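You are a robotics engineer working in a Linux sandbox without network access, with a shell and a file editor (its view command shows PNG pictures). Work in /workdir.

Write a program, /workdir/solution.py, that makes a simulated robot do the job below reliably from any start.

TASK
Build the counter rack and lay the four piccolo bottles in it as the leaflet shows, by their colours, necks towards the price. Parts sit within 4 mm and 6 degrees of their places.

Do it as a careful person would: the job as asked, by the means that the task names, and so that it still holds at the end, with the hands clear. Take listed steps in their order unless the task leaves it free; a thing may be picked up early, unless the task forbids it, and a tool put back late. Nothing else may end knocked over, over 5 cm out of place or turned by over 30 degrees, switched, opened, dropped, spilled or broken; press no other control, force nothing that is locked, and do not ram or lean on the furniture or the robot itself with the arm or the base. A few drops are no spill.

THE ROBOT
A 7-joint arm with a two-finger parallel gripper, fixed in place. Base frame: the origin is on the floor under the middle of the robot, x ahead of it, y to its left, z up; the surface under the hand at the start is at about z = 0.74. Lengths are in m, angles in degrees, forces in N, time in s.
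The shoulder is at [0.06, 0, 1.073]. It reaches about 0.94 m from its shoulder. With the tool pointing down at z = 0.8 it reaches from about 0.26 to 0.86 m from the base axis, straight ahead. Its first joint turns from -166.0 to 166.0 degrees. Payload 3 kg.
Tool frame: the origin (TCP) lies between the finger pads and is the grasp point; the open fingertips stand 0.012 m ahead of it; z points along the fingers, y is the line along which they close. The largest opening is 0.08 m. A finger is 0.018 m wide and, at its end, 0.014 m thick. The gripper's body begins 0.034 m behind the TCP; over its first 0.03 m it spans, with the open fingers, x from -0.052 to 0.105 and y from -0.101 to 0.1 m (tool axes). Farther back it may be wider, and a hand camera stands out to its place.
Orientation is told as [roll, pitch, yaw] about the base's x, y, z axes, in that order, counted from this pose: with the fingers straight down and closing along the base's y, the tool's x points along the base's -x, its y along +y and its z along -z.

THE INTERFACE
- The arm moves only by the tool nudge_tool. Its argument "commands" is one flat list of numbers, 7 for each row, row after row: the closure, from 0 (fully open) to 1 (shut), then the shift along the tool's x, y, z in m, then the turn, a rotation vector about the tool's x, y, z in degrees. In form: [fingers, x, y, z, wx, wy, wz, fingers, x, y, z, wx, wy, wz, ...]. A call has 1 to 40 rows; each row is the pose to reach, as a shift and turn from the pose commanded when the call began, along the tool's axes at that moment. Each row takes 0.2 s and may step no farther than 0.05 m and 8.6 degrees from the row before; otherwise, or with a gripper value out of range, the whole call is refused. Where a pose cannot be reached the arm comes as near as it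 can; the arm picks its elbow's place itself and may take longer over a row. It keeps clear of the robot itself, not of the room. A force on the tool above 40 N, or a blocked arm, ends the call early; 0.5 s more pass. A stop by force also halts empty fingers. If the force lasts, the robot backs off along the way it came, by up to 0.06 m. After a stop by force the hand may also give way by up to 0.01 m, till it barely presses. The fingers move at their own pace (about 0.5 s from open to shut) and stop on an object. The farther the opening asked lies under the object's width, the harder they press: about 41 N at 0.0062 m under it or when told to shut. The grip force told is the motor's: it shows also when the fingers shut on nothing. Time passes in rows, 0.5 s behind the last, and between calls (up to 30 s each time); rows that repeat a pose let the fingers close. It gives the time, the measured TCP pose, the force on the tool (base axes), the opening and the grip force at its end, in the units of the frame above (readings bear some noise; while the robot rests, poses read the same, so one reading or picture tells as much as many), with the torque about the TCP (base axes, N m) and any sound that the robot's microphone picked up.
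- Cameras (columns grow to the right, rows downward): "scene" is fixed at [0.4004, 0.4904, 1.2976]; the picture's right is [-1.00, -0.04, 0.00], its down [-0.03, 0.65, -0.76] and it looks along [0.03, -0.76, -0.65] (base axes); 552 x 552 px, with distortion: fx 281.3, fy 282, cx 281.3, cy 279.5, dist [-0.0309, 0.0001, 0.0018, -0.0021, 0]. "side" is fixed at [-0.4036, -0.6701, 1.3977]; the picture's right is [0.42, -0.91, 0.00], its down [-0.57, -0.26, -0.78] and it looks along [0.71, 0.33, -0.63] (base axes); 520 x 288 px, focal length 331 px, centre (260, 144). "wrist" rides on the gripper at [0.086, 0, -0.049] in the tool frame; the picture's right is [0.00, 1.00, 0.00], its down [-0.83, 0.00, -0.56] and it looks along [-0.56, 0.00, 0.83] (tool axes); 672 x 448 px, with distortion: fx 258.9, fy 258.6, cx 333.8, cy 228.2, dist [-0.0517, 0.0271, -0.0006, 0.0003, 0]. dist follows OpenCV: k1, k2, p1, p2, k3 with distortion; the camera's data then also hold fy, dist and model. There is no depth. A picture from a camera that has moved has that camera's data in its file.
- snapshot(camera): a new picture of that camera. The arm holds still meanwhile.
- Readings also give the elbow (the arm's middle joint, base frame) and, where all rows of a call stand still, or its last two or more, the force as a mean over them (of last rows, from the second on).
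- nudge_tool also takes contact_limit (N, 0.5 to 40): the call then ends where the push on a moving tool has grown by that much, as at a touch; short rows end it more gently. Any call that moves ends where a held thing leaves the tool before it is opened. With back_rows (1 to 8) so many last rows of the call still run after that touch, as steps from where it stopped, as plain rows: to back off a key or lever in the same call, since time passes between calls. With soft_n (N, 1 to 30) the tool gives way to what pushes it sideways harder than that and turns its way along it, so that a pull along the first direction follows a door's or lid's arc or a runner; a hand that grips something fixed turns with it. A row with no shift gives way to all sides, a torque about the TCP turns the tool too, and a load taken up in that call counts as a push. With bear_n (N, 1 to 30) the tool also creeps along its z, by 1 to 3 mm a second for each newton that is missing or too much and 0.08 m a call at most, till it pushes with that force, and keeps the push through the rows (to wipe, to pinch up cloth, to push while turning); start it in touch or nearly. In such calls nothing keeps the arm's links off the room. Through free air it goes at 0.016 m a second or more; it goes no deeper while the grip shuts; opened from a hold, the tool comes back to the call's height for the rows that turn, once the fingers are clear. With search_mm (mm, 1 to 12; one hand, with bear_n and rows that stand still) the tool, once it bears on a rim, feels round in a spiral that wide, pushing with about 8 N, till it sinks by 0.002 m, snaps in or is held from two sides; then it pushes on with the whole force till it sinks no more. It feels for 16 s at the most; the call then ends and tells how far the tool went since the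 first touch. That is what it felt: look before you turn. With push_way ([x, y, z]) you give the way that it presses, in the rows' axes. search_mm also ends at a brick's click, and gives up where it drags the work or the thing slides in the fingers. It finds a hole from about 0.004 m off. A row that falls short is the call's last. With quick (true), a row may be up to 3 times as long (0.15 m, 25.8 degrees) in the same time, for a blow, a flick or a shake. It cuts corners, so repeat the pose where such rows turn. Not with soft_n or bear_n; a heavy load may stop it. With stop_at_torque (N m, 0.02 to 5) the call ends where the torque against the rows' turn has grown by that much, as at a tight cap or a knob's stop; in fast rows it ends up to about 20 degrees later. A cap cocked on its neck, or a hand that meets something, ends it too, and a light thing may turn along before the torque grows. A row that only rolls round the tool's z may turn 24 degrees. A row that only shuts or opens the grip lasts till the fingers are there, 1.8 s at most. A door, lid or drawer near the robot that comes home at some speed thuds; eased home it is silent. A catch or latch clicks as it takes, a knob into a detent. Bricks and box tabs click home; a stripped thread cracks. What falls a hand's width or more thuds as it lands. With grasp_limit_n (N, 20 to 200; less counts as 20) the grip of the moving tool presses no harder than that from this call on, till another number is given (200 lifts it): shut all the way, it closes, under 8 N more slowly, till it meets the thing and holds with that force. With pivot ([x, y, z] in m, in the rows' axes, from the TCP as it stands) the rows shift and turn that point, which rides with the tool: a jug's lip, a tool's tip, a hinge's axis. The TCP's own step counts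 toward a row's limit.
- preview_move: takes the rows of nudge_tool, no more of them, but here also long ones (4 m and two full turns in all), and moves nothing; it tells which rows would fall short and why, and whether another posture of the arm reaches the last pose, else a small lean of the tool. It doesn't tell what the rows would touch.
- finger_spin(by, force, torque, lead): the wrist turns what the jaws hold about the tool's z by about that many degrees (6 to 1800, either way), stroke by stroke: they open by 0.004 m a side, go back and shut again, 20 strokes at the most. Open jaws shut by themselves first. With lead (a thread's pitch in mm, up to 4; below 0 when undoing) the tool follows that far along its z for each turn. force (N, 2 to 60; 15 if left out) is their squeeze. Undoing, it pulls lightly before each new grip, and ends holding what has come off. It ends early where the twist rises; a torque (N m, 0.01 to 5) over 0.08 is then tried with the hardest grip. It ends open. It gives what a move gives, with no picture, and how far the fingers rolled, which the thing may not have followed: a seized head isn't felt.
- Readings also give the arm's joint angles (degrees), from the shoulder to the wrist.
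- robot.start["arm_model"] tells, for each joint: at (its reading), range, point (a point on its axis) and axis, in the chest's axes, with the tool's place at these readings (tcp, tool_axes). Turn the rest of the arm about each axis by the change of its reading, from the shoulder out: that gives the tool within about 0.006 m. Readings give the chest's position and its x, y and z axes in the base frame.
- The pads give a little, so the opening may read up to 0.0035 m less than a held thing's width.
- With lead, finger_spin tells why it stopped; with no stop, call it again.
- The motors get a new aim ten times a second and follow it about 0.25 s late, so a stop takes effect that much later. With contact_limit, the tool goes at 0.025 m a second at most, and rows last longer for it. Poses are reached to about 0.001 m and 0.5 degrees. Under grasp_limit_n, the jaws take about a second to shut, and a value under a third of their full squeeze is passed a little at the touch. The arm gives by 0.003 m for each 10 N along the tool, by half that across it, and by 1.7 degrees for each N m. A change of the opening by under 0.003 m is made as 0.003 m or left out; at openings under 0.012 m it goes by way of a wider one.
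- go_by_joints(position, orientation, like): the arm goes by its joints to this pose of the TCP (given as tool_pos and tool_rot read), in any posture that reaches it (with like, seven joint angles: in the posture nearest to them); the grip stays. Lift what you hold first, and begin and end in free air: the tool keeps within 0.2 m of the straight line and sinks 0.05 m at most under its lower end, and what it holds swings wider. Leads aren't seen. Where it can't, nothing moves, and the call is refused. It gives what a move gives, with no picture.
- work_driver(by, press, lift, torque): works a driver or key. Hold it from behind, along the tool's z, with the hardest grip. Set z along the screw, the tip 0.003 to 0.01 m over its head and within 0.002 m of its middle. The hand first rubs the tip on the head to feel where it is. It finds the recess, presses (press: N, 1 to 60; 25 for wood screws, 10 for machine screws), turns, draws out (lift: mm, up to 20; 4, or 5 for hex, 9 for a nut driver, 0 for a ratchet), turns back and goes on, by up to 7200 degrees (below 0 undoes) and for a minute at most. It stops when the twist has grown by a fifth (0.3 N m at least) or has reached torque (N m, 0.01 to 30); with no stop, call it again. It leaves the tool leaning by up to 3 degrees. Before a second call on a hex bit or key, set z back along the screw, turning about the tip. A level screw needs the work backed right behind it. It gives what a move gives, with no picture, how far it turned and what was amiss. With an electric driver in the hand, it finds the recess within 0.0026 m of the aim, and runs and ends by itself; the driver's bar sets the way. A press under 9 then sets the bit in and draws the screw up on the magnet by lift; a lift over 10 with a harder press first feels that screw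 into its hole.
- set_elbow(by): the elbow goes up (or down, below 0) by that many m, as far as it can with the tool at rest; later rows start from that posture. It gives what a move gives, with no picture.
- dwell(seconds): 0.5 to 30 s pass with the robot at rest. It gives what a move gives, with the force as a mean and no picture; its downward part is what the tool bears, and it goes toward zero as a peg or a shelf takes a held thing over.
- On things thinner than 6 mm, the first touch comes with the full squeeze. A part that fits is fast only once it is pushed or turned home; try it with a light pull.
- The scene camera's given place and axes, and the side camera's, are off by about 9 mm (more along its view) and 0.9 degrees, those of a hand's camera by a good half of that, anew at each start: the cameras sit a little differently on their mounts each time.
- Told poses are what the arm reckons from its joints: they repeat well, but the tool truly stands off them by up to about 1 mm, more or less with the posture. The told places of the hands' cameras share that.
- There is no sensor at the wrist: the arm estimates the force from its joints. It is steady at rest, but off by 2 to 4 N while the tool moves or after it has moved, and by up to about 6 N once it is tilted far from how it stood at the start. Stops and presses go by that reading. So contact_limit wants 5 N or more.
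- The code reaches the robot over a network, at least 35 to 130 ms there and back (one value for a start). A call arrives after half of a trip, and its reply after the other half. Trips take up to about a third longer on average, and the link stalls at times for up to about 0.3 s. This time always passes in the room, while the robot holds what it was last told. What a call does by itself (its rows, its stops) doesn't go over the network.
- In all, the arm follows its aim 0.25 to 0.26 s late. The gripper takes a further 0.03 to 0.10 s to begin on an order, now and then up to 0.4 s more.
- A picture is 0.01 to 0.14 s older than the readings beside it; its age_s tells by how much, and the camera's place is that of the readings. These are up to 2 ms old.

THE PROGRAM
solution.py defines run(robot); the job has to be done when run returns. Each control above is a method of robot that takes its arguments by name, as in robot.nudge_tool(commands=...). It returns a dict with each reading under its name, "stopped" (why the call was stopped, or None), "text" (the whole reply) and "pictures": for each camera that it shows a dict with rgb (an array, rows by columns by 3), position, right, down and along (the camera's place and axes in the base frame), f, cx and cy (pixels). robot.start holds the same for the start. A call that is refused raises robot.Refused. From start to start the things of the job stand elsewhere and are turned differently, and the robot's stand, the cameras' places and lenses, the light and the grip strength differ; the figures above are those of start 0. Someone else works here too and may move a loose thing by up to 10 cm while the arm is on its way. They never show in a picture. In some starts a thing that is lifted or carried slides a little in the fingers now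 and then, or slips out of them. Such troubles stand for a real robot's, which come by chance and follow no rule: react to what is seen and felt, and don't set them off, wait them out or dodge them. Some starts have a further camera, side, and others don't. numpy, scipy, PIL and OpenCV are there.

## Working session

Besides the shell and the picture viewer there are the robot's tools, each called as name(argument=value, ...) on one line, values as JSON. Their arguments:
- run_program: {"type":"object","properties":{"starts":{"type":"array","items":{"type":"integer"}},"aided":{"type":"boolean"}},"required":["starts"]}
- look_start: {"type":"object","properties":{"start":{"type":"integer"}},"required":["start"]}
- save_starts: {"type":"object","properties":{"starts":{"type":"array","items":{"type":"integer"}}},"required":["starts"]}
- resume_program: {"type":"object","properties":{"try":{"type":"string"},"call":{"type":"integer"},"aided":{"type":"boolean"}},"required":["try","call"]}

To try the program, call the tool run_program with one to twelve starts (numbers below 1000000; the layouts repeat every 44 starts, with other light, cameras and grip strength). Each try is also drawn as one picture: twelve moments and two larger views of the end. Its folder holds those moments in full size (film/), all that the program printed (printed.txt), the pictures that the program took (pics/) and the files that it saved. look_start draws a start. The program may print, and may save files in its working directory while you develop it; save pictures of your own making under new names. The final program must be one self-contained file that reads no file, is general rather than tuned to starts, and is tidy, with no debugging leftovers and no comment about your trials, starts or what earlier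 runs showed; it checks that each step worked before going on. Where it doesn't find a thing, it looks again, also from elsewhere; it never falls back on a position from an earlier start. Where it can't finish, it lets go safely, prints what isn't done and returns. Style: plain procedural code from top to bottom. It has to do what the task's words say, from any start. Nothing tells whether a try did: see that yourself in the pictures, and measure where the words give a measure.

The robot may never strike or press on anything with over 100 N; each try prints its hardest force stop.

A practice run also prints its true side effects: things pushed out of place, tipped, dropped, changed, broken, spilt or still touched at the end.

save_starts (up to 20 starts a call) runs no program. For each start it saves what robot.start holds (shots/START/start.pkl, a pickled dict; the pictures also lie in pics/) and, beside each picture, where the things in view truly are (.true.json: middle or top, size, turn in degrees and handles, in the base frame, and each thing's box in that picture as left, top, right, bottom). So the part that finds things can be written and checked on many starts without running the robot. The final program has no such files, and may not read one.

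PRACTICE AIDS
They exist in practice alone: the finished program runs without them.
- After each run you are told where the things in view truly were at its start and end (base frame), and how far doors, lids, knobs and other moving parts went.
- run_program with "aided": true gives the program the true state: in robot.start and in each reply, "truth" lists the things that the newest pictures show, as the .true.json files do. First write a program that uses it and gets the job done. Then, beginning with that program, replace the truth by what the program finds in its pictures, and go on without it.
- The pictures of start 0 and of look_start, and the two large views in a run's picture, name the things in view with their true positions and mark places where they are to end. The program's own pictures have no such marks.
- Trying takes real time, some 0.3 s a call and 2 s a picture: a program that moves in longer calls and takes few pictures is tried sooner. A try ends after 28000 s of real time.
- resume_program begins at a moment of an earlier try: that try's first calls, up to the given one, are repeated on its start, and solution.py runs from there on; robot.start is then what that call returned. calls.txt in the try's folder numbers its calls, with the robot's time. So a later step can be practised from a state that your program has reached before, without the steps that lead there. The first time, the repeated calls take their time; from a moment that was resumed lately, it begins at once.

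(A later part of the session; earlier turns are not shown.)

```bash
cd /workdir && export OMP_NUM_THREADS=1 && cat > tmp/holdsw.py <<'E'
import sys; sys.path.insert(0,'/workdir/tmp')
from h import *
O=pickle.load(open('tmp/holdbench.pk','rb')); doubt=(0.003,0.0015,0.003,0.7,2.5,0.7)
for f,true,kept,sag in O:
    m=max([kept[0],sag[0][0]])
    if m>-0.15: continue
    r=pickle.load(open(f,'rb')); v=ld(f); state.mount=r['mount']
    sw=[stepped(v.hand,(a,0,s,0,t,0))@true for a in (0,-.012,.012) for s in (0,.012) for t in (0,-10,10,-20,20,-32,32)]
    g=best_fit([v],'post',sw,doubt,axes=v.hand)
    print(f,f'{m:+.3f} {merit(g):+.3f} gain {merit(g)-m:+.3f}',np.round(misfit('post',v.hand@true,g.pose),3))
E
python tmp/holdsw.py; grep -h -B12 'measure_hold' runs/05[0-9]_*/log.txt runs/06*/log.txt runs/07*/log.txt | awk '/best_fit/{a=b;b=$0} /measure_hold/{if(prev ~ /best_fit/ && prev2 ~ /best_fit/) print prev2 "\n" prev "\n"} {prev2=prev;prev=$0}' | sed 's/^ *//' | head -90
```

```text
runs/041_start143/040.pkl -0.184 -0.087 gain +0.097 [0.003 2.279]
runs/049_start177/035.pkl -0.156 -0.156 gain +0.000 [0.001 2.65 ]
runs/049_start178/036.pkl -0.159 -0.159 gain +0.000 [0.001 0.381]
runs/049_start180/032.pkl -0.180 -0.157 gain +0.023 [ 0.01  32.622]
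runs/049_start180/039.pkl -0.216 -0.216 gain +0.000 [0.    0.361]
runs/050_start183/048.pkl -0.165 -0.165 gain +0.000 [0.001 0.202]
runs/050_start184/046.pkl -0.154 -0.154 gain +0.000 [0.    0.502]
runs/050_start186/049.pkl -0.151 -0.151 gain +0.000 [0.001 0.261]
runs/050_start187/027.pkl -0.161 -0.161 gain +0.000 [0.    0.294]
runs/050_start187/039.pkl -0.221 -0.221 gain +0.000 [0.001 0.186]
runs/050_start187/055.pkl -0.192 -0.192 gain +0.000 [0.001 0.134]
runs/056_start200/042.pkl -0.159 -0.159 gain +0.000 [0.001 0.364]
runs/056_start201/025.pkl -0.169 -0.169 gain +0.000 [0.001 0.21 ]
runs/057_start199/044.pkl -0.154 -0.154 gain +0.000 [0.002 2.721]
runs/057_start201/031.pkl -0.171 -0.121 gain +0.050 [0.003 2.427]
runs/057_start201/043.pkl -0.214 -0.201 gain +0.013 [ 0.007 20.782]
runs/057_start204/030.pkl -0.152 -0.152 gain +0.000 [0.001 0.562]
runs/057_start204/042.pkl -0.182 -0.182 gain +0.000 [0.    0.314]
runs/062_start87/037.pkl -0.200 -0.200 gain +0.000 [0.    0.765]
runs/065_start444/044.pkl -0.221 -0.221 gain +0.000 [0.001 0.622]
runs/065_start447/042.pkl -0.218 -0.218 gain +0.000 [0.001 1.684]
runs/066_start451/028.pkl -0.155 -0.155 gain +0.000 [0.001 0.207]
runs/066_start451/030.pkl -0.194 -0.194 gain +0.000 [0.001 1.47 ]
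runs/066_start451/035.pkl -0.169 -0.124 gain +0.045 [0.004 3.183]
runs/066_start451/037.pkl -0.217 -0.217 gain +0.000 [0.    0.383]
runs/066_start451/045.pkl -0.168 -0.168 gain +0.000 [0.001 0.226]
runs/066_start451/047.pkl -0.158 -0.158 gain +0.000 [0.001 0.804]
runs/066_start457/024.pkl -0.179 -0.179 gain +0.000 [0.001 0.464]
runs/066_start457/036.pkl -0.167 -0.167 gain +0.000 [0.001 0.604]
runs/066_start457/041.pkl -0.168 -0.136 gain +0.032 [0.003 2.757]
runs/072_start460/017.pkl -0.213 -0.213 gain +0.000 [0.001 1.567]
runs/072_start460/019.pkl -0.155 -0.155 gain +0.000 [0.001 0.305]
runs/073_start476/042.pkl -0.166 -0.166 gain +0.000 [0.001 2.281]
< best_fit post(256.9 453.2 829.3 | 0.4 -0.1 -50.0) m-0.22/115  
< best_fit post(256.9 453.2 829.3 | 0.4 -0.1 -50.0) m-0.22/115  

< best_fit post(266.7 406.3 908.6 | 0.1 0.2 -78.0) m-0.21/124  
< best_fit post(266.7 406.3 908.6 | 0.1 0.2 -78.0) m-0.21/124  

< best_fit post(267.3 405.8 829.6 | 0.7 0.1 -78.4) m-0.29/126  
< best_fit post(263.5 404.2 831.5 | 7.3 1.5 -78.4) m-0.27/142  

< best_fit post(269.4 406.8 828.8 | -2.4 -0.5 -77.9) m-0.27/133  
< best_fit post(260.6 401.3 833.1 | -20.4 -5.1 -76.8) m-0.25/152  

< best_fit post(270.8 407.4 823.8 | 0.1 0.1 -78.5) m-0.32/147  
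< best_fit post(279.3 412.2 831.2 | 10.0 3.2 -78.3) m-0.26/110  

< best_fit post(269.1 407.2 826.1 | 0.0 0.6 -78.4) m-0.26/122  
< best_fit post(263.3 403.9 818.9 | -20.3 -4.7 -77.3) m-0.25/136  

< best_fit post(270.6 407.8 806.3 | 0.9 -0.3 -78.3) m-0.34/150  
< best_fit post(275.8 409.9 833.7 | 19.9 4.7 -77.6) m-0.27/128  

< best_fit post(266.2 406.7 834.4 | -0.8 -0.1 -78.4) m-0.25/119  
< best_fit post(266.2 406.7 834.4 | -0.8 -0.1 -78.4) m-0.25/119  

< best_fit post(267.8 405.3 829.6 | 1.1 0.5 -78.4) m-0.22/121  
< best_fit post(267.8 405.3 829.6 | 1.1 0.5 -78.4) m-0.22/121  

< best_fit post(557.1 405.5 828.7 | -0.1 0.4 -101.8) m-0.30/111  
< best_fit post(564.2 404.5 834.8 | -2.5 0.3 -101.8) m-0.25/107  

< best_fit post(301.8 -385.0 825.6 | -179.9 -0.1 -94.2) m-0.25/124  
< best_fit post(300.4 -385.3 830.7 | 172.0 -8.3 -93.7) m-0.11/135  

< best_fit post(306.4 -381.5 910.8 | 178.2 -1.8 -109.0) m-0.22/147  
< best_fit post(305.6 -381.7 913.5 | 172.1 -8.0 -108.5) m-0.05/168  

< best_fit post(256.1 409.3 829.7 | 0.8 -0.2 -35.0) m-0.22/138  
< best_fit post(256.1 409.3 829.7 | 0.8 -0.2 -35.0) m-0.22/138  

< best_fit pink bottle(575.7 485.2 800.2 | 92.0 0.1 4.0) m-0.20/188  
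< best_fit pink bottle(573.6 484.9 808.9 | 72.9 0.5 6.3) m-0.13/105  

< best_fit post(404.6 111.7 908.6 | -0.1 -0.6 -110.4) m-0.20/118  
< best_fit post(404.6 111.7 908.6 | -0.1 -0.6 -110.4) m-0.20/118  

< best_fit post(402.8 110.8 828.3 | 1.2 0.6 -110.5) m-0.22/126  
< best_fit post(402.8 110.8 828.3 | 1.2 0.6 -110.5) m-0.22/126  

< best_fit post(267.3 406.6 906.8 | -0.7 -0.5 -63.1) m-0.24/121  
< best_fit post(266.2 405.7 907.6 | 1.2 -0.2 -63.1) m-0.24/122  

< best_fit post(267.8 406.2 827.8 | 0.1 -0.0 -63.1) m-0.22/121  
< best_fit post(267.8 406.2 827.8 | 0.1 -0.0 -63.1) m-0.22/121  
```

```bash
cd /workdir && cat > tmp/stat2.py <<'E'
import glob,re,collections,numpy as np
M=collections.defaultdict(list)
for f in sorted(glob.glob('runs/*/log.txt')):
    L=open(f).read().split('\n'); run=f.split('/')[1]
    if int(run[:3])<44: continue
    for i,l in enumerate(L):
        if '< measure_hold' in l:
            ms=[]
            for j in (1,2):
                m=re.search(r'< best_fit ([a-z ]+)\(.* m(\S+)/',L[i-j])
                if not m: break
                ms.append(float(m.group(2))); k=m.group(1)
            if not ms: continue
            a=[float(x) for x in l.split('|')[1].strip(' )').split()]
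            if k=='post' and abs(np.cos(np.radians(a[0]))*np.cos(np.radians(a[1])))<0.95: k='post leaning'
            M[k].append((max(ms),run))
for k,v in M.items():
    m=np.array([x[0] for x in v]); print(k,len(m),np.percentile(m,[0,1,5,25,50]).round(2),'below -.2:',collections.Counter(x[1] for x in v if x[0]<=-.2))
E
python tmp/stat2.py
```

```text
post leaning 112 [-0.25 -0.21 -0.14 -0.04 -0.01] below -.2: Counter({'048_start156': 1, '050_start187': 1})
post 943 [-0.27 -0.22 -0.16 -0.11 -0.07] below -.2: Counter({'050_start187': 7, '049_start180': 3, '066_start451': 3, '065_start447': 2, '049_start177': 1, '050_start186': 1, '052_start190': 1, '065_start444': 1})
green bottle 413 [-0.13 -0.11 -0.08  0.07  0.14] below -.2: Counter()
pink bottle 402 [-0.18 -0.16 -0.12  0.02  0.1 ] below -.2: Counter()
low rail 238 [-0.15 -0.13 -0.09 -0.04  0.  ] below -.2: Counter()
tall rail 213 [-0.18 -0.1  -0.04  0.01  0.03] below -.2: Counter()
```

```bash
cd /workdir && export OMP_NUM_THREADS=1 && python - <<'E'
import re
p='src/f_work.py'; s=open(p).read()
a=s.index('def measure_hold'); b=s.index('def approach')
s=s[:a]+'''def measure_hold(view):
    """Updates where the held part sits in the hand; it has only slid or swung if it matches clearly better that way."""
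    kind, pose = state.held.kind, view.hand @ state.held.pose
    doubt = (0.003, 0.0015, 0.003, 0.7, 2.5, 0.7)
    sagged = [shifted(pose, -UP * sag) for sag in np.arange(0.006, 0.035 if kind == "post" else 0.01, 0.006)]
    swung = [stepped(view.hand, (along, 0, sag, 0, turn, 0)) @ state.held.pose
             for along in (0, -0.012, 0.012) for sag in (0, 0.012) for turn in (0, -10, 10, -20, 20, -32, 32)]
    found = best_fit([view], kind, [pose], doubt, axes=view.hand)
    for starts in sagged + [view.hand @ state.held.grasped], swung:
        other = best_fit([view], kind, starts, doubt, axes=view.hand)
        found = other if merit(other) > merit(found) + 0.04 else found
        if merit(found) > -0.2:
            state.held.pose = np.linalg.inv(view.hand) @ found.pose
            return


'''+s[b:]
old='''    state.held = SimpleNamespace(kind=part.kind, pose=np.linalg.inv(state.hand) @ squared(part), home=squared(part),
                                 release='''
new='''    in_hand = np.linalg.inv(state.hand) @ squared(part)
    state.held = SimpleNamespace(kind=part.kind, pose=in_hand, grasped=in_hand, home=squared(part),
                                 release='''
assert old in s; s=s.replace(old,new)
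a=s.index('def lower_into'); b=s.index('def put_back')
s=s[:a]+'''def lower_into(seat):
    """Lowers the held part; if it catches, pushes lightly, then feels for the holes.  Tells whether it went down.

    A bottle has nothing to catch on, but meets its notches early where it has sagged in the fingers.
    """
    short = 0.011 if family(state.held.kind) == "bottle" else 0.004
    move(shifted(seat, -UP * 0.002), stride=0.003, contact_limit=10)
    for search in {}, {"search_mm": 3}:
        if holding() and state.hand[2, 3] - seat[2, 3] > short and family(state.held.kind) != "bottle":
            way = [float(value) for value in -state.hand[2, :3]]
            note(state.robot.nudge_tool(commands=rows_for([state.hand] * 10), bear_n=12, push_way=way, **search))
    return state.hand[2, 3] - seat[2, 3] < short


'''+s[b:]
open(p,'w').write(s)
E
sed -i "s/state.held=SimpleNamespace(kind='post',pose=make_pose((0,0,0.017)))/state.held=SimpleNamespace(kind='post',pose=make_pose((0,0,0.017)),grasped=make_pose((0,0,0.017)))/; s/^        for f in fs: print.*//; s/^        fs=\[fit.*//; s/^        print(n); //; s/print('  ->',/print(n,'  ->',/" tmp/drift.py && python tmp/drift.py
cat > tmp/holdseq.py <<'E'
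import sys; sys.path.insert(0,'/workdir/tmp')
from h import *
D=pickle.load(open('tmp/holdset.pk','rb'))
runs=sys.argv[1:]; prev=None; E=[]
for f,k,hp,c,tilt,l in D:
    run=f.split('/')[1]
    if not any(run.endswith(r) for r in runs): continue
    r=pickle.load(open(f,'rb')); v=ld(f); state.mount=r['mount']; home=r['state']['held'].home
    key=(run,k,tuple(np.round(home[:3,3],4)))
    if key!=prev: state.held=SimpleNamespace(kind=k,pose=hp,grasped=hp)
    prev=key; measure_hold(v)
    old=np.array([float(x) for x in l.split('(')[1].split('|')[0].split()])/1000
    new=state.held.pose[:3,3]
    if np.linalg.norm(old-new)>0.002: print(f,k,'truth',c*1000,'old',old*1000,'new',new*1000)
    E.append(np.linalg.norm(old-new))
print(len(E),np.percentile(E,[50,90,99]))
E
timeout 500 python tmp/holdseq.py 133 134 138 142 151 181 187 188 190 192 193 198 205 444 447 451 180 201
```

```text
runs/075_start536 [ 3.195  3.631  0.603 -0.138  0.047 -0.242]
165   -> (-1.0 0.7 18.0 | ax [0.3 0.1])
169   -> (-0.9 0.7 18.0 | ax [0.1 0.2])
174   -> (-1.0 0.6 17.8 | ax [-0.8  0.1])
178   -> (-0.6 0.7 17.8 | ax [-0.1  0.1])
181   -> (-0.8 0.6 18.0 | ax [0.  0.3])
186   -> (-0.9 0.6 18.1 | ax [0.1 0.2])
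190   -> (-1.1 0.5 18.1 | ax [0.1 0.4])
194   -> (-1.3 0.5 18.2 | ax [0.4 0.4])
runs/075_start532 [ 1.453  3.787 -5.013  0.152 -0.297  0.521]
201   -> (-1.4 1.0 17.3 | ax [-0.1  0.2])
205   -> (-1.3 1.0 17.2 | ax [-0.   0.1])
209   -> (-2.0 1.0 17.5 | ax [-0.4 -0. ])
212   -> (-1.4 1.1 17.1 | ax [-0.2  0.2])
217   -> (-0.8 1.1 16.8 | ax [-0.3  0.2])
221   -> (-1.2 1.0 17.1 | ax [-0.1  0.1])
225   -> (-1.6 1.0 17.1 | ax [-0.6  0.1])
230   -> (-1.3 1.0 17.1 | ax [-0.2 -0. ])
runs/041_start133/033.pkl post truth [-0.788 -0.019 19.003] old [-0.7 -0.1 18.2] new [-2.465 -0.173 19.348]
runs/041_start134/026.pkl post truth [ 0.454 -0.109 15.005] old [ 0.5  0.3 15.5] new [-1.329  0.073 16.525]
runs/050_start187/010.pkl green bottle truth [19.306 -0.2    1.87 ] old [20.7 -0.4  1.7] new [18.725 -0.275  0.474]
runs/050_start187/011.pkl green bottle truth [19.649 -0.061  2.029] old [20.7 -0.5  1.8] new [18.695 -0.401  0.206]
runs/050_start187/012.pkl green bottle truth [18.937 -0.43   1.468] old [20.6 -0.6  2.4] new [18.752 -0.425  0.252]
runs/050_start187/040.pkl post truth [-0.316 -0.133 19.111] old [ 3.6 -0.2 16.5] new [-0.849 -0.533 18.684]
runs/050_start187/041.pkl post truth [-0.498  0.092 19.256] old [12.4 -1.1 14.5] new [-0.849 -0.533 18.684]
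runs/050_start187/042.pkl post truth [-0.607  0.194 19.105] old [-0.5 -0.1 15.7] new [ 0.533 -0.217 17.827]
runs/050_start187/043.pkl post truth [ 0.018  0.585 18.657] old [ 5.2 -0.7 26.4] new [ 0.533 -0.217 17.827]
runs/050_start187/044.pkl post truth [ 0.552 -0.083 19.295] old [-5.6 -1.  25.7] new [ 1.037 -0.094 17.271]
runs/050_start187/045.pkl post truth [-0.174  0.175 18.957] old [-4.6 -0.2 20.9] new [ 1.037 -0.094 17.271]
runs/050_start187/046.pkl post truth [-0.182 -0.099 19.478] old [-3.3 -0.2 20.1] new [ 1.037 -0.094 17.271]
runs/050_start188/021.pkl pink bottle truth [ 8.595  0.196 -0.715] old [7.1 0.2 0.1] new [9.114 0.195 0.177]
runs/050_start188/022.pkl pink bottle truth [ 8.232  0.619 -0.524] old [7.  0.2 0.1] new [9.493 0.191 0.083]
runs/050_start188/071.pkl pink bottle truth [19.567  0.29   1.749] old [21.3  0.1  3.7] new [18.686 -0.18   3.245]
runs/052_start190/011.pkl green bottle truth [20.016 -0.117  0.574] old [20.7 -0.3  1.1] new [10.169 -0.303  0.032]
runs/052_start190/012.pkl green bottle truth [19.288 -0.284  0.863] old [20.6 -0.3  0.9] new [18.547 -0.224 -0.045]
runs/052_start190/013.pkl green bottle truth [19.937 -0.117  0.756] old [20.6 -0.2  1.1] new [18.621 -0.263 -0.131]
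runs/052_start190/075.pkl post truth [0.193 0.279 8.41 ] old [-8.1  0.6 14.3] new [ 1.062 -0.172 18.503]
runs/056_start198/031.pkl pink bottle truth [19.953 -0.593  1.613] old [21.2  0.2  1.2] new [18.997  0.214  0.073]
runs/056_start205/014.pkl green bottle truth [21.152 -0.534 -0.236] old [21.8  0.1  0.9] new [19.703  0.206 -0.651]
runs/056_start205/015.pkl green bottle truth [21.458 -0.004 -0.076] old [21.8  0.   1. ] new [19.747  0.147 -0.685]
runs/056_start205/048.pkl post truth [ 0.745 -0.053 15.889] old [-2.6 -0.4 18.9] new [ 1.466  0.214 16.278]
runs/056_start205/049.pkl post truth [ 0.635 -0.329 15.789] old [-3.  -0.4 19.1] new [ 1.646  0.227 16.16 ]
runs/057_start201/012.pkl green bottle truth [21.126 -0.603  3.375] old [22.3  0.5  3.1] new [20.449  0.314  1.594]
runs/057_start201/013.pkl green bottle truth [20.782  0.089  3.865] old [22.3  0.5  2.9] new [20.443  0.32   1.597]
runs/057_start205/039.pkl post truth [ 0.71  0.12 17.69] old [-2.5 -0.1 20. ] new [-0.351  0.151 17.648]
runs/057_start205/045.pkl post truth [-0.74  -0.151 18.112] old [-3.9 -0.3 21. ] new [-0.86   0.091 18.215]
runs/057_start205/046.pkl post truth [-0.47   0.545 18.616] old [-4.  -0.3 21.1] new [-0.707  0.096 18.169]
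runs/066_start451/036.pkl post truth [-1.644  0.601 20.451] old [-3.   0.2 20.7] new [-0.663  0.282 19.513]
runs/066_start451/037.pkl post truth [-1.927  0.557 20.29 ] old [-2.6  0.1 20.5] new [-0.663  0.282 19.513]
590 [0.    0.001 0.006]
```

```bash
cd /workdir && export OMP_NUM_THREADS=1 && cat > tmp/one.py <<'E'
import sys; sys.path.insert(0,'/workdir/tmp')
from h import *
f='runs/052_start190/011.pkl'
r=pickle.load(open(f,'rb')); v=ld(f); state.mount=r['mount']; h=r['state']['held']; print(h.pose[:3,3]*1000,h.pose[:3,2])
doubt=(0.003,0.0015,0.003,0.7,2.5,0.7); pose=v.hand@h.pose
def sh(g): print(f'{merit(g):+.3f}',(np.linalg.inv(v.hand)@g.pose)[:3,3]*1000,(np.linalg.inv(v.hand)@g.pose)[:3,2])
sh(fit([v],h.kind,pose,doubt,(),v.hand,search=False)); sh(fit([v],h.kind,pose,doubt,(),v.hand))
for s in (-.012,-.009,-.006,-.003,.003,.006): sh(fit([v],h.kind,pose@make_pose(UP*s),doubt,(),v.hand,search=False))
print(); g=best_fit([v],h.kind,[pose],doubt,axes=v.hand); sh(g)
g2=best_fit([v],h.kind,[shifted(pose,-UP*.006),pose],doubt,axes=v.hand); sh(g2)
g3=best_fit([v],h.kind,[pose,shifted(pose,-UP*.006)],doubt,axes=v.hand); sh(g3)
cv2.imwrite('tmp/a.png',np.hstack([draw(v,[g],1.5),draw(v,[g2],1.5)]))
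E
python tmp/one.py
```

```text
[19.571 -0.383 -0.048] [ 1.     0.001 -0.001]
-0.106 [20.393 -0.171  0.002] [ 1.    -0.001  0.004]
-0.110 [20.455 -0.175 -0.014] [ 1.    -0.001  0.004]
-0.112 [ 7.2   -0.206 -0.093] [ 1.    -0.001  0.004]
+0.062 [10.169 -0.303  0.032] [1.    0.001 0.003]
-0.111 [13.285 -0.241 -0.037] [ 1.    -0.     0.004]
-0.095 [16.698 -0.181 -0.079] [ 1.    -0.001  0.005]
-0.114 [20.471 -0.179 -0.016] [ 1.    -0.001  0.004]
-0.207 [24.98  -0.176 -0.047] [ 1.    -0.002  0.005]

+0.062 [10.169 -0.303  0.032] [1.    0.001 0.003]
-0.087 [20.695 -0.331  1.136] [ 1.     0.001 -0.016]
+0.062 [10.169 -0.303  0.032] [1.    0.001 0.003]
```

View /workdir/tmp/a.png

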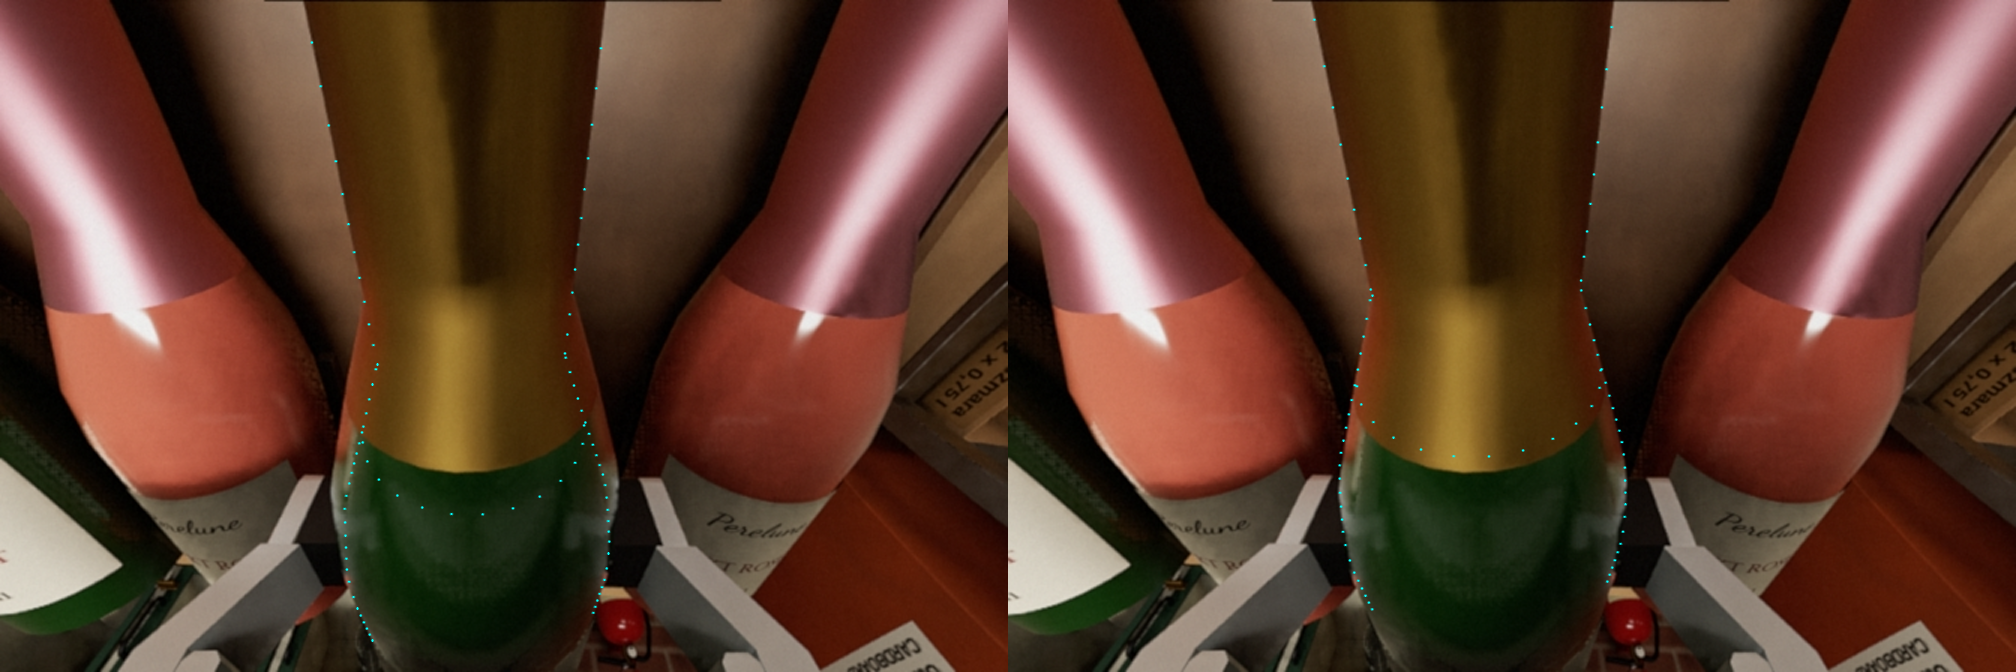

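```bash
cd /workdir && export OMP_NUM_THREADS=1 && cat > tmp/botb.py <<'E'
import sys; sys.path.insert(0,'/workdir/tmp')
from h import *
D=[o for o in pickle.load(open('tmp/holdset.pk','rb')) if 'bottle' in o[1]]
doubt=(0.003,0.0015,0.003,0.7,2.5,0.7); R=[]; t0=time.time()
for f,k,hp,c,tilt,l in D[::2]:
    if time.time()-t0>520: break
    r=pickle.load(open(f,'rb')); v=ld(f); state.mount=r['mount']; pose=v.hand@hp
    e=lambda g:((np.linalg.inv(v.hand)@g.pose)[0,3]-c[0])*1000*np.sign(hp[0,2])
    base=[fit([v],k,pose,doubt,(),v.hand,search=False),fit([v],k,pose,doubt,(),v.hand)]
    sl={s:fit([v],k,pose@make_pose(UP*s*0.0015),doubt,(),v.hand,search=False) for s in range(-8,9) if s}
    row=[]
    for ss in ([s for s in sl if s%2==0],list(sl)):
        g=max(base+[sl[s] for s in ss if sl[s].support>max(0.5,base[0].support+0.04)],key=merit); row+=[merit(g),e(g)]
    R.append(row)
    if max(abs(row[1]),abs(row[3]))>3: print(f,k,np.round(row,2))
R=np.array(R); print(len(R))
for i in (0,2): print('merit',np.percentile(R[:,i],[1,5,10,25,50]),'err',np.percentile(R[:,i+1],[0,1,5,25,50,75,95,99,100]))
E
python tmp/botb.py
```

```text
runs/050_start182/018.pkl pink bottle [-0.18 12.57 -0.18 12.57]
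runs/052_start190/011.pkl green bottle [ 0.06 -9.85  0.17 -1.45]
runs/056_start203/075.pkl pink bottle [ 0.07 -3.93  0.07 -3.93]
runs/065_start448/010.pkl green bottle [  0.18 -12.48   0.18 -12.48]
runs/065_start448/060.pkl pink bottle [  0.17 -11.44   0.17 -11.44]
runs/073_start474/011.pkl green bottle [ 0.08 -7.08  0.08 -7.08]
414
merit [-0.144 -0.092 -0.034  0.06   0.117] err [-12.48   -3.78   -1.629  -0.972  -0.523  -0.08    0.869   1.537  12.571]
merit [-0.143 -0.064 -0.014  0.076  0.126] err [-12.48   -2.728  -1.639  -1.019  -0.578  -0.19    0.869   1.537  12.571]
```

```bash
cd /workdir && export OMP_NUM_THREADS=1 && python - <<'E'
import pickle,numpy as np
np.set_printoptions(suppress=True,precision=1)
for f,k,hp,c,tilt,l in pickle.load(open('tmp/holdset.pk','rb')):
    if any(x in f for x in ('448/010','448/011','448/012','448/060','448/061','448/062','474/011','474/012','474/013','182/018','182/019','203/075','203/076')): print(f,k,hp[:3,3]*1000,c*1000,tilt,l)
E
python - <<'E'
import sys; sys.path.insert(0,'/workdir/tmp')
from h import *
ims=[]
for f in ('runs/065_start448/010.pkl','runs/065_start448/011.pkl','runs/073_start474/011.pkl'):
    r=pickle.load(open(f,'rb')); v=ld(f); state.mount=r['mount']; state.held=r['state']['held']; state.held.grasped=state.held.pose; measure_hold(v)
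    ims.append(draw(v,[SimpleNamespace(kind=state.held.kind,pose=v.hand@state.held.pose)],1))
cv2.imwrite('tmp/a.png',np.hstack(ims))
E
```

```text
runs/050_start182/018.pkl pink bottle [20.1  0.1 -0.6] [ 6.3  0.7 -1.3] 90 < measure_hold True  (21.4 -2.1 5.0 | -89.8 -0.1 -90.2)
runs/056_start203/075.pkl pink bottle [18.4  0.3  1.5] [19.5  0.5  2.4] 90 < measure_hold True  (19.5 0.4 1.5 | -89.8 -0.1 -90.1)
runs/065_start448/010.pkl green bottle [-20.   -0.2   0.2] [-20.7   0.    1.4] 90 < measure_hold True  (-20.6 -0.2 1.4 | -89.4 8.1 90.3)
runs/065_start448/011.pkl green bottle [-20.6  -0.2   1.4] [-19.6  -0.4   1.5] 90 < measure_hold True  (-20.6 -0.1 1.7 | -89.3 8.1 90.4)
runs/065_start448/012.pkl green bottle [-20.6  -0.1   1.7] [-19.5  -0.6   1.2] 90 < measure_hold True  (-20.6 -0.1 1.7 | -89.3 8.1 90.4)
runs/065_start448/060.pkl pink bottle [-20.    0.3  -0.8] [-19.5  -0.8   0.5] 90 < measure_hold True  (-20.0 0.4 -0.4 | -90.2 0.2 90.4)
runs/065_start448/061.pkl pink bottle [-20.    0.4  -0.4] [-19.3  -0.9   0.3] 91 < measure_hold True  (-20.0 0.5 -0.4 | -90.2 0.2 90.4)
runs/073_start474/011.pkl green bottle [20.   0.4 -0.4] [20.3  0.2  0.6] 90 < measure_hold True  (13.3 0.4 -0.3 | -89.8 0.2 -90.0)
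runs/073_start474/012.pkl green bottle [13.3  0.4 -0.3] [20.7 -0.7  0. ] 90 < measure_hold True  (19.4 0.1 0.4 | -90.4 0.2 -89.7)
runs/073_start474/013.pkl green bottle [19.4  0.1  0.4] [21.1 -0.7  0.4] 90 < measure_hold True  (19.5 0.1 0.3 | -90.3 0.2 -89.7)
```

View /workdir/tmp/a.png

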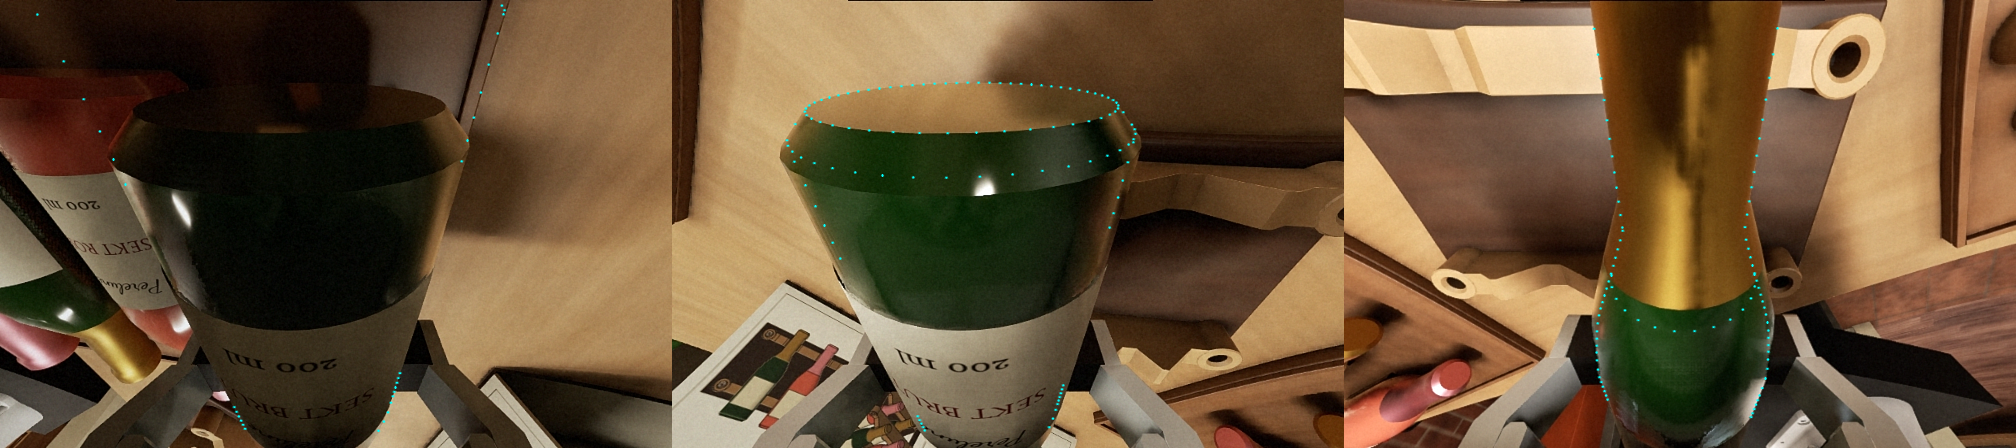

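```bash
cd /workdir && export OMP_NUM_THREADS=1 && cat > tmp/botc.py <<'E'
import sys; sys.path.insert(0,'/workdir/tmp')
from h import *
D=[o for o in pickle.load(open('tmp/holdset.pk','rb')) if 'bottle' in o[1]]
doubt=(0.003,0.0015,0.003,0.7,2.5,0.7)
rev=[o for o in D if o[2][0,3]<0]; print(len(rev),len(D),sorted({o[0].split('/')[1] for o in rev}))
for f,k,hp,c,tilt,l in rev+[o for o in D if '474/011' in o[0]]:
    r=pickle.load(open(f,'rb')); v=ld(f); state.mount=r['mount']; pose=v.hand@hp
    e=lambda g:((np.linalg.inv(v.hand)@g.pose)[0,3]-c[0])*1000*np.sign(hp[0,2])
    b=fit([v],k,pose,doubt,(),v.hand,search=False); g=best_fit([v],k,[pose],doubt,axes=v.hand)
    print(f,f'base {merit(b):+.2f}/{b.extent:.0f} e{e(b):.1f}   best {merit(g):+.2f}/{g.extent:.0f} e{e(g):.1f}')
E
python tmp/botc.py | head -70
```

```text
32 828 ['049_start160', '050_start182', '050_start183', '050_start184', '065_start447', '065_start448']
runs/049_start160/018.pkl base -0.00/160 e0.2   best +0.02/159 e0.3
runs/049_start160/019.pkl base -0.05/159 e1.1   best -0.02/159 e1.1
runs/049_start160/020.pkl base +0.03/159 e1.6   best +0.03/159 e1.7
runs/049_start160/068.pkl base +0.10/106 e1.4   best +0.10/106 e1.4
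runs/049_start160/072.pkl base +0.06/100 e0.6   best +0.19/144 e0.6
runs/049_start160/073.pkl base +0.14/145 e0.5   best +0.14/145 e0.5
runs/049_start160/074.pkl base +0.20/145 e0.5   best +0.20/145 e0.5
runs/050_start182/084.pkl base +0.03/194 e0.3   best +0.03/194 e0.3
runs/050_start182/085.pkl base +0.01/194 e1.2   best +0.02/194 e1.2
runs/050_start182/086.pkl base +0.05/196 e1.4   best +0.05/196 e1.4
runs/050_start183/010.pkl base -0.07/145 e1.0   best -0.05/153 e1.5
runs/050_start183/016.pkl base -0.11/148 e0.1   best -0.04/159 e1.1
runs/050_start183/017.pkl base -0.11/158 e1.1   best -0.04/155 e1.0
runs/050_start183/018.pkl base -0.07/155 e0.8   best -0.05/155 e0.8
runs/050_start183/022.pkl base +0.02/147 e0.5   best +0.02/147 e0.5
runs/050_start183/023.pkl base +0.02/149 e0.3   best +0.02/149 e0.3
runs/050_start183/024.pkl base +0.00/149 e0.6   best +0.00/149 e0.6
runs/050_start184/014.pkl base -0.03/148 e1.0   best -0.03/148 e1.0
runs/050_start184/015.pkl base -0.02/148 e0.4   best -0.02/148 e0.4
runs/050_start184/016.pkl base -0.03/148 e1.4   best -0.03/148 e1.4
runs/065_start447/010.pkl base -0.05/152 e0.3   best -0.05/152 e0.3
runs/065_start447/011.pkl base -0.01/153 e0.1   best +0.06/152 e-0.0
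runs/065_start447/012.pkl base +0.01/152 e-0.2   best +0.02/152 e-0.2
runs/065_start447/016.pkl base -0.26/150 e-3.8   best -0.24/150 e-2.6
runs/065_start447/017.pkl base -0.17/106 e-1.6   best -0.17/107 e0.4
runs/065_start447/018.pkl base -0.14/101 e-0.3   best -0.13/106 e-0.4
runs/065_start448/010.pkl base +0.00/142 e-0.4   best +0.18/42 e-12.5
runs/065_start448/011.pkl base +0.12/148 e0.9   best +0.12/148 e0.9
runs/065_start448/012.pkl base +0.06/148 e1.0   best +0.06/148 e1.0
runs/065_start448/059.pkl base +0.00/147 e0.5   best +0.08/145 e0.4
runs/065_start448/060.pkl base +0.08/147 e0.5   best +0.17/41 e-11.4
runs/065_start448/061.pkl base +0.07/147 e0.7   best +0.07/147 e0.7
runs/073_start474/011.pkl base -0.05/124 e-0.0   best +0.08/130 e-7.1
```

```bash
cd /workdir && export OMP_NUM_THREADS=1 && python - <<'E'
p='src/b_vision.py'; s=open(p).read()
old='''        fits += [found for found in others if found.support > max(0.5, fits[0].support + 0.04)]
'''
new='''        fits += [found for found in others
                 if found.support > max(0.5, fits[0].support + 0.04) and found.extent > 0.8 * fits[0].extent]
'''
assert old in s; open(p,'w').write(s.replace(old,new))
E
python tmp/botc.py | grep 448; ./build.sh tmp/devhook.py
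```

```text
32 828 ['049_start160', '050_start182', '050_start183', '050_start184', '065_start447', '065_start448']
runs/065_start448/010.pkl base +0.00/142 e-0.4   best +0.06/148 e-0.1
runs/065_start448/011.pkl base +0.12/148 e0.9   best +0.12/148 e0.9
runs/065_start448/012.pkl base +0.06/148 e1.0   best +0.06/148 e1.0
runs/065_start448/059.pkl base +0.00/147 e0.5   best +0.08/145 e0.4
runs/065_start448/060.pkl base +0.08/147 e0.5   best +0.08/147 e0.5
runs/065_start448/061.pkl base +0.07/147 e0.7   best +0.07/147 e0.7
1568 solution.py
```

run_program(starts=[531,532,536,187,198,448], aided=true)

```text
start 531: the program ran to its end; ended at 463 s after 312 calls; force stops 0; side effects: none; picture: runs/076_start531/film.png
truly, at the start (base frame, m): rack plinth middle [0.518, 0.428, 0.767], turned -147.0 degrees; rack post middle [0.709, 0.34, 0.798], turned -47.0 degrees; rack post middle [0.75, 0.296, 0.798], turned -47.0 degrees; rack post middle [0.791, 0.252, 0.798], turned -47.0 degrees; rack post middle [0.833, 0.209, 0.798], turned -47.0 degrees; low cradle rail middle [0.705, 0.213, 0.762], turned -47.0 degrees; tall cradle rail middle [0.64, 0.151, 0.768], turned -47.0 degrees; piccolo bottle middle [0.261, 0.591, 0.775], turned 39.0 degrees; piccolo bottle middle [0.203, 0.544, 0.775], turned 39.0 degrees; piccolo bottle middle [0.318, 0.638, 0.775], turned 39.0 degrees; piccolo bottle middle [0.375, 0.684, 0.775], turned 39.0 degrees; parts board middle [0.698, 0.206, 0.754], turned -47.0 degrees
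truly, at the end (base frame, m): rack plinth middle [0.518, 0.428, 0.767], turned -147.0 degrees; rack post middle [0.57, 0.53, 0.807], turned 5.0 degrees; rack post middle [0.632, 0.435, 0.807], turned -36.0 degrees; rack post middle [0.403, 0.42, 0.807], turned 12.0 degrees; rack post middle [0.466, 0.325, 0.807], turned -28.0 degrees; low cradle rail middle [0.549, 0.38, 0.849], turned 33.0 degrees; tall cradle rail middle [0.487, 0.476, 0.855], turned 33.0 degrees; piccolo bottle middle [0.486, 0.404, 0.876], turned -147.0 degrees; piccolo bottle middle [0.553, 0.447, 0.876], turned -147.0 degrees; piccolo bottle middle [0.486, 0.402, 0.796], turned -147.0 degrees; piccolo bottle middle [0.552, 0.448, 0.796], turned -147.0 degrees; leaflet middle [0.659, 0.665, 0.873], turned -47.0 degrees; parts board middle [0.698, 0.206, 0.754], turned -47.0 degrees
placed 10 pics 71 cpu 53 err 2 1 1 1 1 1 0 0 1 1

start 532: the program ran to its end; ended at 537 s after 335 calls; force stops 0; side effects: none; picture: runs/076_start532/film.png
truly, at the start (base frame, m): rack plinth middle [0.369, 0.429, 0.767], turned -20.0 degrees; rack post middle [0.582, 0.347, 0.798], turned -40.0 degrees; rack post middle [0.628, 0.308, 0.798], turned -40.0 degrees; rack post middle [0.674, 0.27, 0.798], turned -40.0 degrees; rack post middle [0.721, 0.232, 0.798], turned -40.0 degrees; low cradle rail middle [0.576, 0.219, 0.762], turned 138.0 degrees; tall cradle rail middle [0.536, 0.151, 0.768], turned -40.0 degrees; piccolo bottle middle [0.117, 0.637, 0.775], turned 37.0 degrees; piccolo bottle middle [0.058, 0.593, 0.775], turned 37.0 degrees; piccolo bottle middle [0.176, 0.682, 0.775], turned 37.0 degrees; piccolo bottle middle [0.236, 0.726, 0.775], turned 37.0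 degrees; parts board middle [0.587, 0.212, 0.754], turned -40.0 degrees; leaflet middle [0.664, 0.615, 0.873], turned -59.0 degrees
truly, at the end (base frame, m): rack plinth middle [0.369, 0.429, 0.767], turned -20.0 degrees; rack post middle [0.482, 0.449, 0.807], turned -48.0 degrees; rack post middle [0.444, 0.341, 0.807], turned -19.0 degrees; rack post middle [0.295, 0.516, 0.807], turned 67.0 degrees; rack post middle [0.256, 0.409, 0.807], turned -4.0 degrees; low cradle rail middle [0.389, 0.482, 0.849], turned 160.0 degrees; tall cradle rail middle [0.35, 0.375, 0.855], turned -20.0 degrees; piccolo bottle middle [0.408, 0.419, 0.876], turned -20.0 degrees; piccolo bottle middle [0.408, 0.419, 0.796], turned -20.0 degrees; piccolo bottle middle [0.333, 0.447, 0.876], turned -20.0 degrees; piccolo bottle middle [0.333, 0.446, 0.796], turned -20.0 degrees; leaflet middle [0.664, 0.615, 0.873], turned -59.0 degrees; parts board middle [0.587, 0.212, 0.754], turned -40.0 degrees
placed 10 pics 81 cpu 61 err 0 0 1 1 1 1 1 1 1 0

start 536: the program ran to its end; ended at 501 s after 323 calls; force stops 0; side effects: none; picture: runs/076_start536/film.png
truly, at the start (base frame, m): rack plinth middle [0.332, 0.383, 0.767], turned 174.0 degrees; rack post middle [0.635, 0.286, 0.798], turned -49.0 degrees; rack post middle [0.674, 0.241, 0.798], turned -49.0 degrees; rack post middle [0.714, 0.196, 0.798], turned -49.0 degrees; rack post middle [0.754, 0.151, 0.798], turned -49.0 degrees; low cradle rail middle [0.627, 0.159, 0.762], turned -49.0 degrees; tall cradle rail middle [0.559, 0.099, 0.768], turned -49.0 degrees; piccolo bottle middle [0.061, 0.599, 0.775], turned 47.0 degrees; piccolo bottle middle [0.011, 0.545, 0.775], turned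 47.0 degrees; piccolo bottle middle [0.112, 0.653, 0.775], turned 47.0 degrees; piccolo bottle middle [0.162, 0.707, 0.775], turned 47.0 degrees; parts board middle [0.087, 0.623, 0.747], turned -43.0 degrees
truly, at the end (base frame, m): rack plinth middle [0.332, 0.384, 0.767], turned 174.0 degrees; rack post middle [0.437, 0.431, 0.807], turned -5.0 degrees; rack post middle [0.426, 0.317, 0.807], turned -60.0 degrees; rack post middle [0.227, 0.337, 0.807], turned 65.0 degrees; rack post middle [0.238, 0.45, 0.807], turned 25.0 degrees; low cradle rail middle [0.326, 0.327, 0.849], turned -6.0 degrees; tall cradle rail middle [0.338, 0.441, 0.855], turned -6.0 degrees; piccolo bottle middle [0.371, 0.375, 0.796], turned 174.0 degrees; piccolo bottle middle [0.292, 0.384, 0.796], turned 174.0 degrees; piccolo bottle middle [0.371, 0.376, 0.876], turned 174.0 degrees; piccolo bottle middle [0.292, 0.384, 0.876], turned 174.0 degrees; leaflet middle [0.524, 0.647, 0.873], turned -46.0 degrees; parts board middle [0.619, 0.152, 0.754], turned -49.0 degrees
placed 10 pics 73 cpu 53 err 1 0 1 1 1 1 0 0 0 0

start 187: the program ran to its end; ended at 484 s after 321 calls; force stops 0; side effects: none; picture: runs/076_start187/film.png
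truly, at the start (base frame, m): rack plinth middle [0.364, 0.344, 0.767], turned -3.0 degrees; rack post middle [0.619, 0.243, 0.798], turned -36.0 degrees; rack post middle [0.668, 0.208, 0.798], turned -36.0 degrees; rack post middle [0.716, 0.172, 0.798], turned -36.0 degrees; rack post middle [0.765, 0.137, 0.798], turned -36.0 degrees; low cradle rail middle [0.611, 0.092, 0.762], turned -42.0 degrees; tall cradle rail middle [0.586, 0.045, 0.768], turned -36.0 degrees; piccolo bottle middle [0.11, 0.577, 0.775], turned 56.0 degrees; piccolo bottle middle [0.068, 0.516, 0.775], turned 56.0 degrees; piccolo bottle middle [0.151, 0.638, 0.775], turned 56.0 degrees; piccolo bottle middle [0.193, 0.699, 0.775], turned 56.0 degrees; parts board middle [0.633, 0.109, 0.754], turned -36.0 degrees
truly, at the end (base frame, m): rack plinth middle [0.364, 0.344, 0.767], turned -3.0 degrees; rack post middle [0.467, 0.395, 0.807], turned -47.0 degrees; rack post middle [0.46, 0.281, 0.807], turned -13.0 degrees; rack post middle [0.261, 0.293, 0.807], turned 6.0 degrees; rack post middle [0.268, 0.407, 0.807], turned -21.0 degrees; low cradle rail middle [0.368, 0.401, 0.849], turned -3.0 degrees; tall cradle rail middle [0.361, 0.287, 0.855], turned -3.0 degrees; piccolo bottle middle [0.404, 0.345, 0.876], turned -4.0 degrees; piccolo bottle middle [0.404, 0.346, 0.796], turned -3.0 degrees; piccolo bottle middle [0.325, 0.35, 0.876], turned -4.0 degrees; piccolo bottle middle [0.324, 0.351, 0.796], turned -3.0 degrees; leaflet middle [0.629, 0.565, 0.873], turned -43.0 degrees; parts board middle [0.633, 0.109, 0.754], turned -36.0 degrees
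placed 10 pics 75 cpu 60 err 1 0 1 1 1 1 1 0 1 1

start 198: the program ran to its end; ended at 444 s after 298 calls; force stops 0; side effects: none; picture: runs/076_start198/film.png
truly, at the start (base frame, m): rack plinth middle [0.391, -0.307, 0.767], turned -169.0 degrees; rack post middle [0.27, -0.519, 0.798], turned -134.0 degrees; rack post middle [0.228, -0.561, 0.798], turned -134.0 degrees; rack post middle [0.186, -0.604, 0.798], turned -134.0 degrees; rack post middle [0.144, -0.647, 0.798], turned -134.0 degrees; low cradle rail middle [0.181, -0.538, 0.762], turned -139.0 degrees; tall cradle rail middle [0.079, -0.457, 0.768], turned -134.0 degrees; piccolo bottle middle [0.578, -0.054, 0.775], turned -46.0 degrees; piccolo bottle middle [0.527, -0.001, 0.775], turned -46.0 degrees; piccolo bottle middle [0.629, -0.108, 0.775], turned -46.0 degrees; piccolo bottle middle [0.68, -0.162, 0.775], turned -46.0 degrees; parts board middle [0.136, -0.513, 0.754], turned -134.0 degrees
truly, at the end (base frame, m): rack plinth middle [0.391, -0.307, 0.767], turned -169.0 degrees; rack post middle [0.478, -0.233, 0.807], turned -116.0 degrees; rack post middle [0.499, -0.345, 0.807], turned -80.0 degrees; rack post middle [0.303, -0.382, 0.807], turned -76.0 degrees; rack post middle [0.282, -0.27, 0.807], turned -102.0 degrees; low cradle rail middle [0.401, -0.363, 0.849], turned 11.0 degrees; tall cradle rail middle [0.38, -0.252, 0.855], turned 11.0 degrees; piccolo bottle middle [0.352, -0.319, 0.876], turned -169.0 degrees; piccolo bottle middle [0.431, -0.305, 0.876], turned -169.0 degrees; piccolo bottle middle [0.352, -0.318, 0.796], turned -169.0 degrees; piccolo bottle middle [0.431, -0.303, 0.796], turned -169.0 degrees; leaflet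 middle [0.532, -0.564, 0.873], turned -141.0 degrees; parts board middle [0.136, -0.513, 0.754], turned -134.0 degrees
placed 10 pics 70 cpu 53 err 0 1 2 1 1 0 1 1 2 1

start 448: the program ran to its end; ended at 480 s after 318 calls; force stops 0; side effects: none; picture: runs/076_start448/film.png
truly, at the start (base frame, m): rack plinth middle [0.332, 0.383, 0.767], turned 174.0 degrees; rack post middle [0.635, 0.286, 0.798], turned -49.0 degrees; rack post middle [0.674, 0.241, 0.798], turned -49.0 degrees; rack post middle [0.714, 0.196, 0.798], turned -49.0 degrees; rack post middle [0.754, 0.151, 0.798], turned -49.0 degrees; low cradle rail middle [0.627, 0.159, 0.762], turned -49.0 degrees; tall cradle rail middle [0.559, 0.099, 0.768], turned -49.0 degrees; piccolo bottle middle [0.061, 0.599, 0.775], turned 47.0 degrees; piccolo bottle middle [0.011, 0.545, 0.775], turned 47.0 degrees; piccolo bottle middle [0.112, 0.653, 0.775], turned 47.0 degrees; piccolo bottle middle [0.162, 0.707, 0.775], turned 47.0 degrees; parts board middle [0.619, 0.152, 0.754], turned -49.0 degrees
truly, at the end (base frame, m): rack plinth middle [0.332, 0.384, 0.767], turned 174.0 degrees; rack post middle [0.437, 0.431, 0.807], turned -35.0 degrees; rack post middle [0.426, 0.317, 0.807], turned -60.0 degrees; rack post middle [0.227, 0.337, 0.807], turned -70.0 degrees; rack post middle [0.238, 0.451, 0.807], turned 24.0 degrees; low cradle rail middle [0.327, 0.328, 0.849], turned -6.0 degrees; tall cradle rail middle [0.338, 0.441, 0.855], turned -6.0 degrees; piccolo bottle middle [0.371, 0.377, 0.796], turned 174.0 degrees; piccolo bottle middle [0.292, 0.383, 0.796], turned 174.0 degrees; piccolo bottle middle [0.371, 0.376, 0.876], turned 174.0 degrees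; piccolo bottle middle [0.292, 0.385, 0.876], turned 174.0 degrees; leaflet middle [0.524, 0.647, 0.873], turned -46.0 degrees; parts board middle [0.619, 0.152, 0.754], turned -48.0 degrees
placed 10 pics 73 cpu 53 err 1 1 1 1 1 1 1 0 0 1
```

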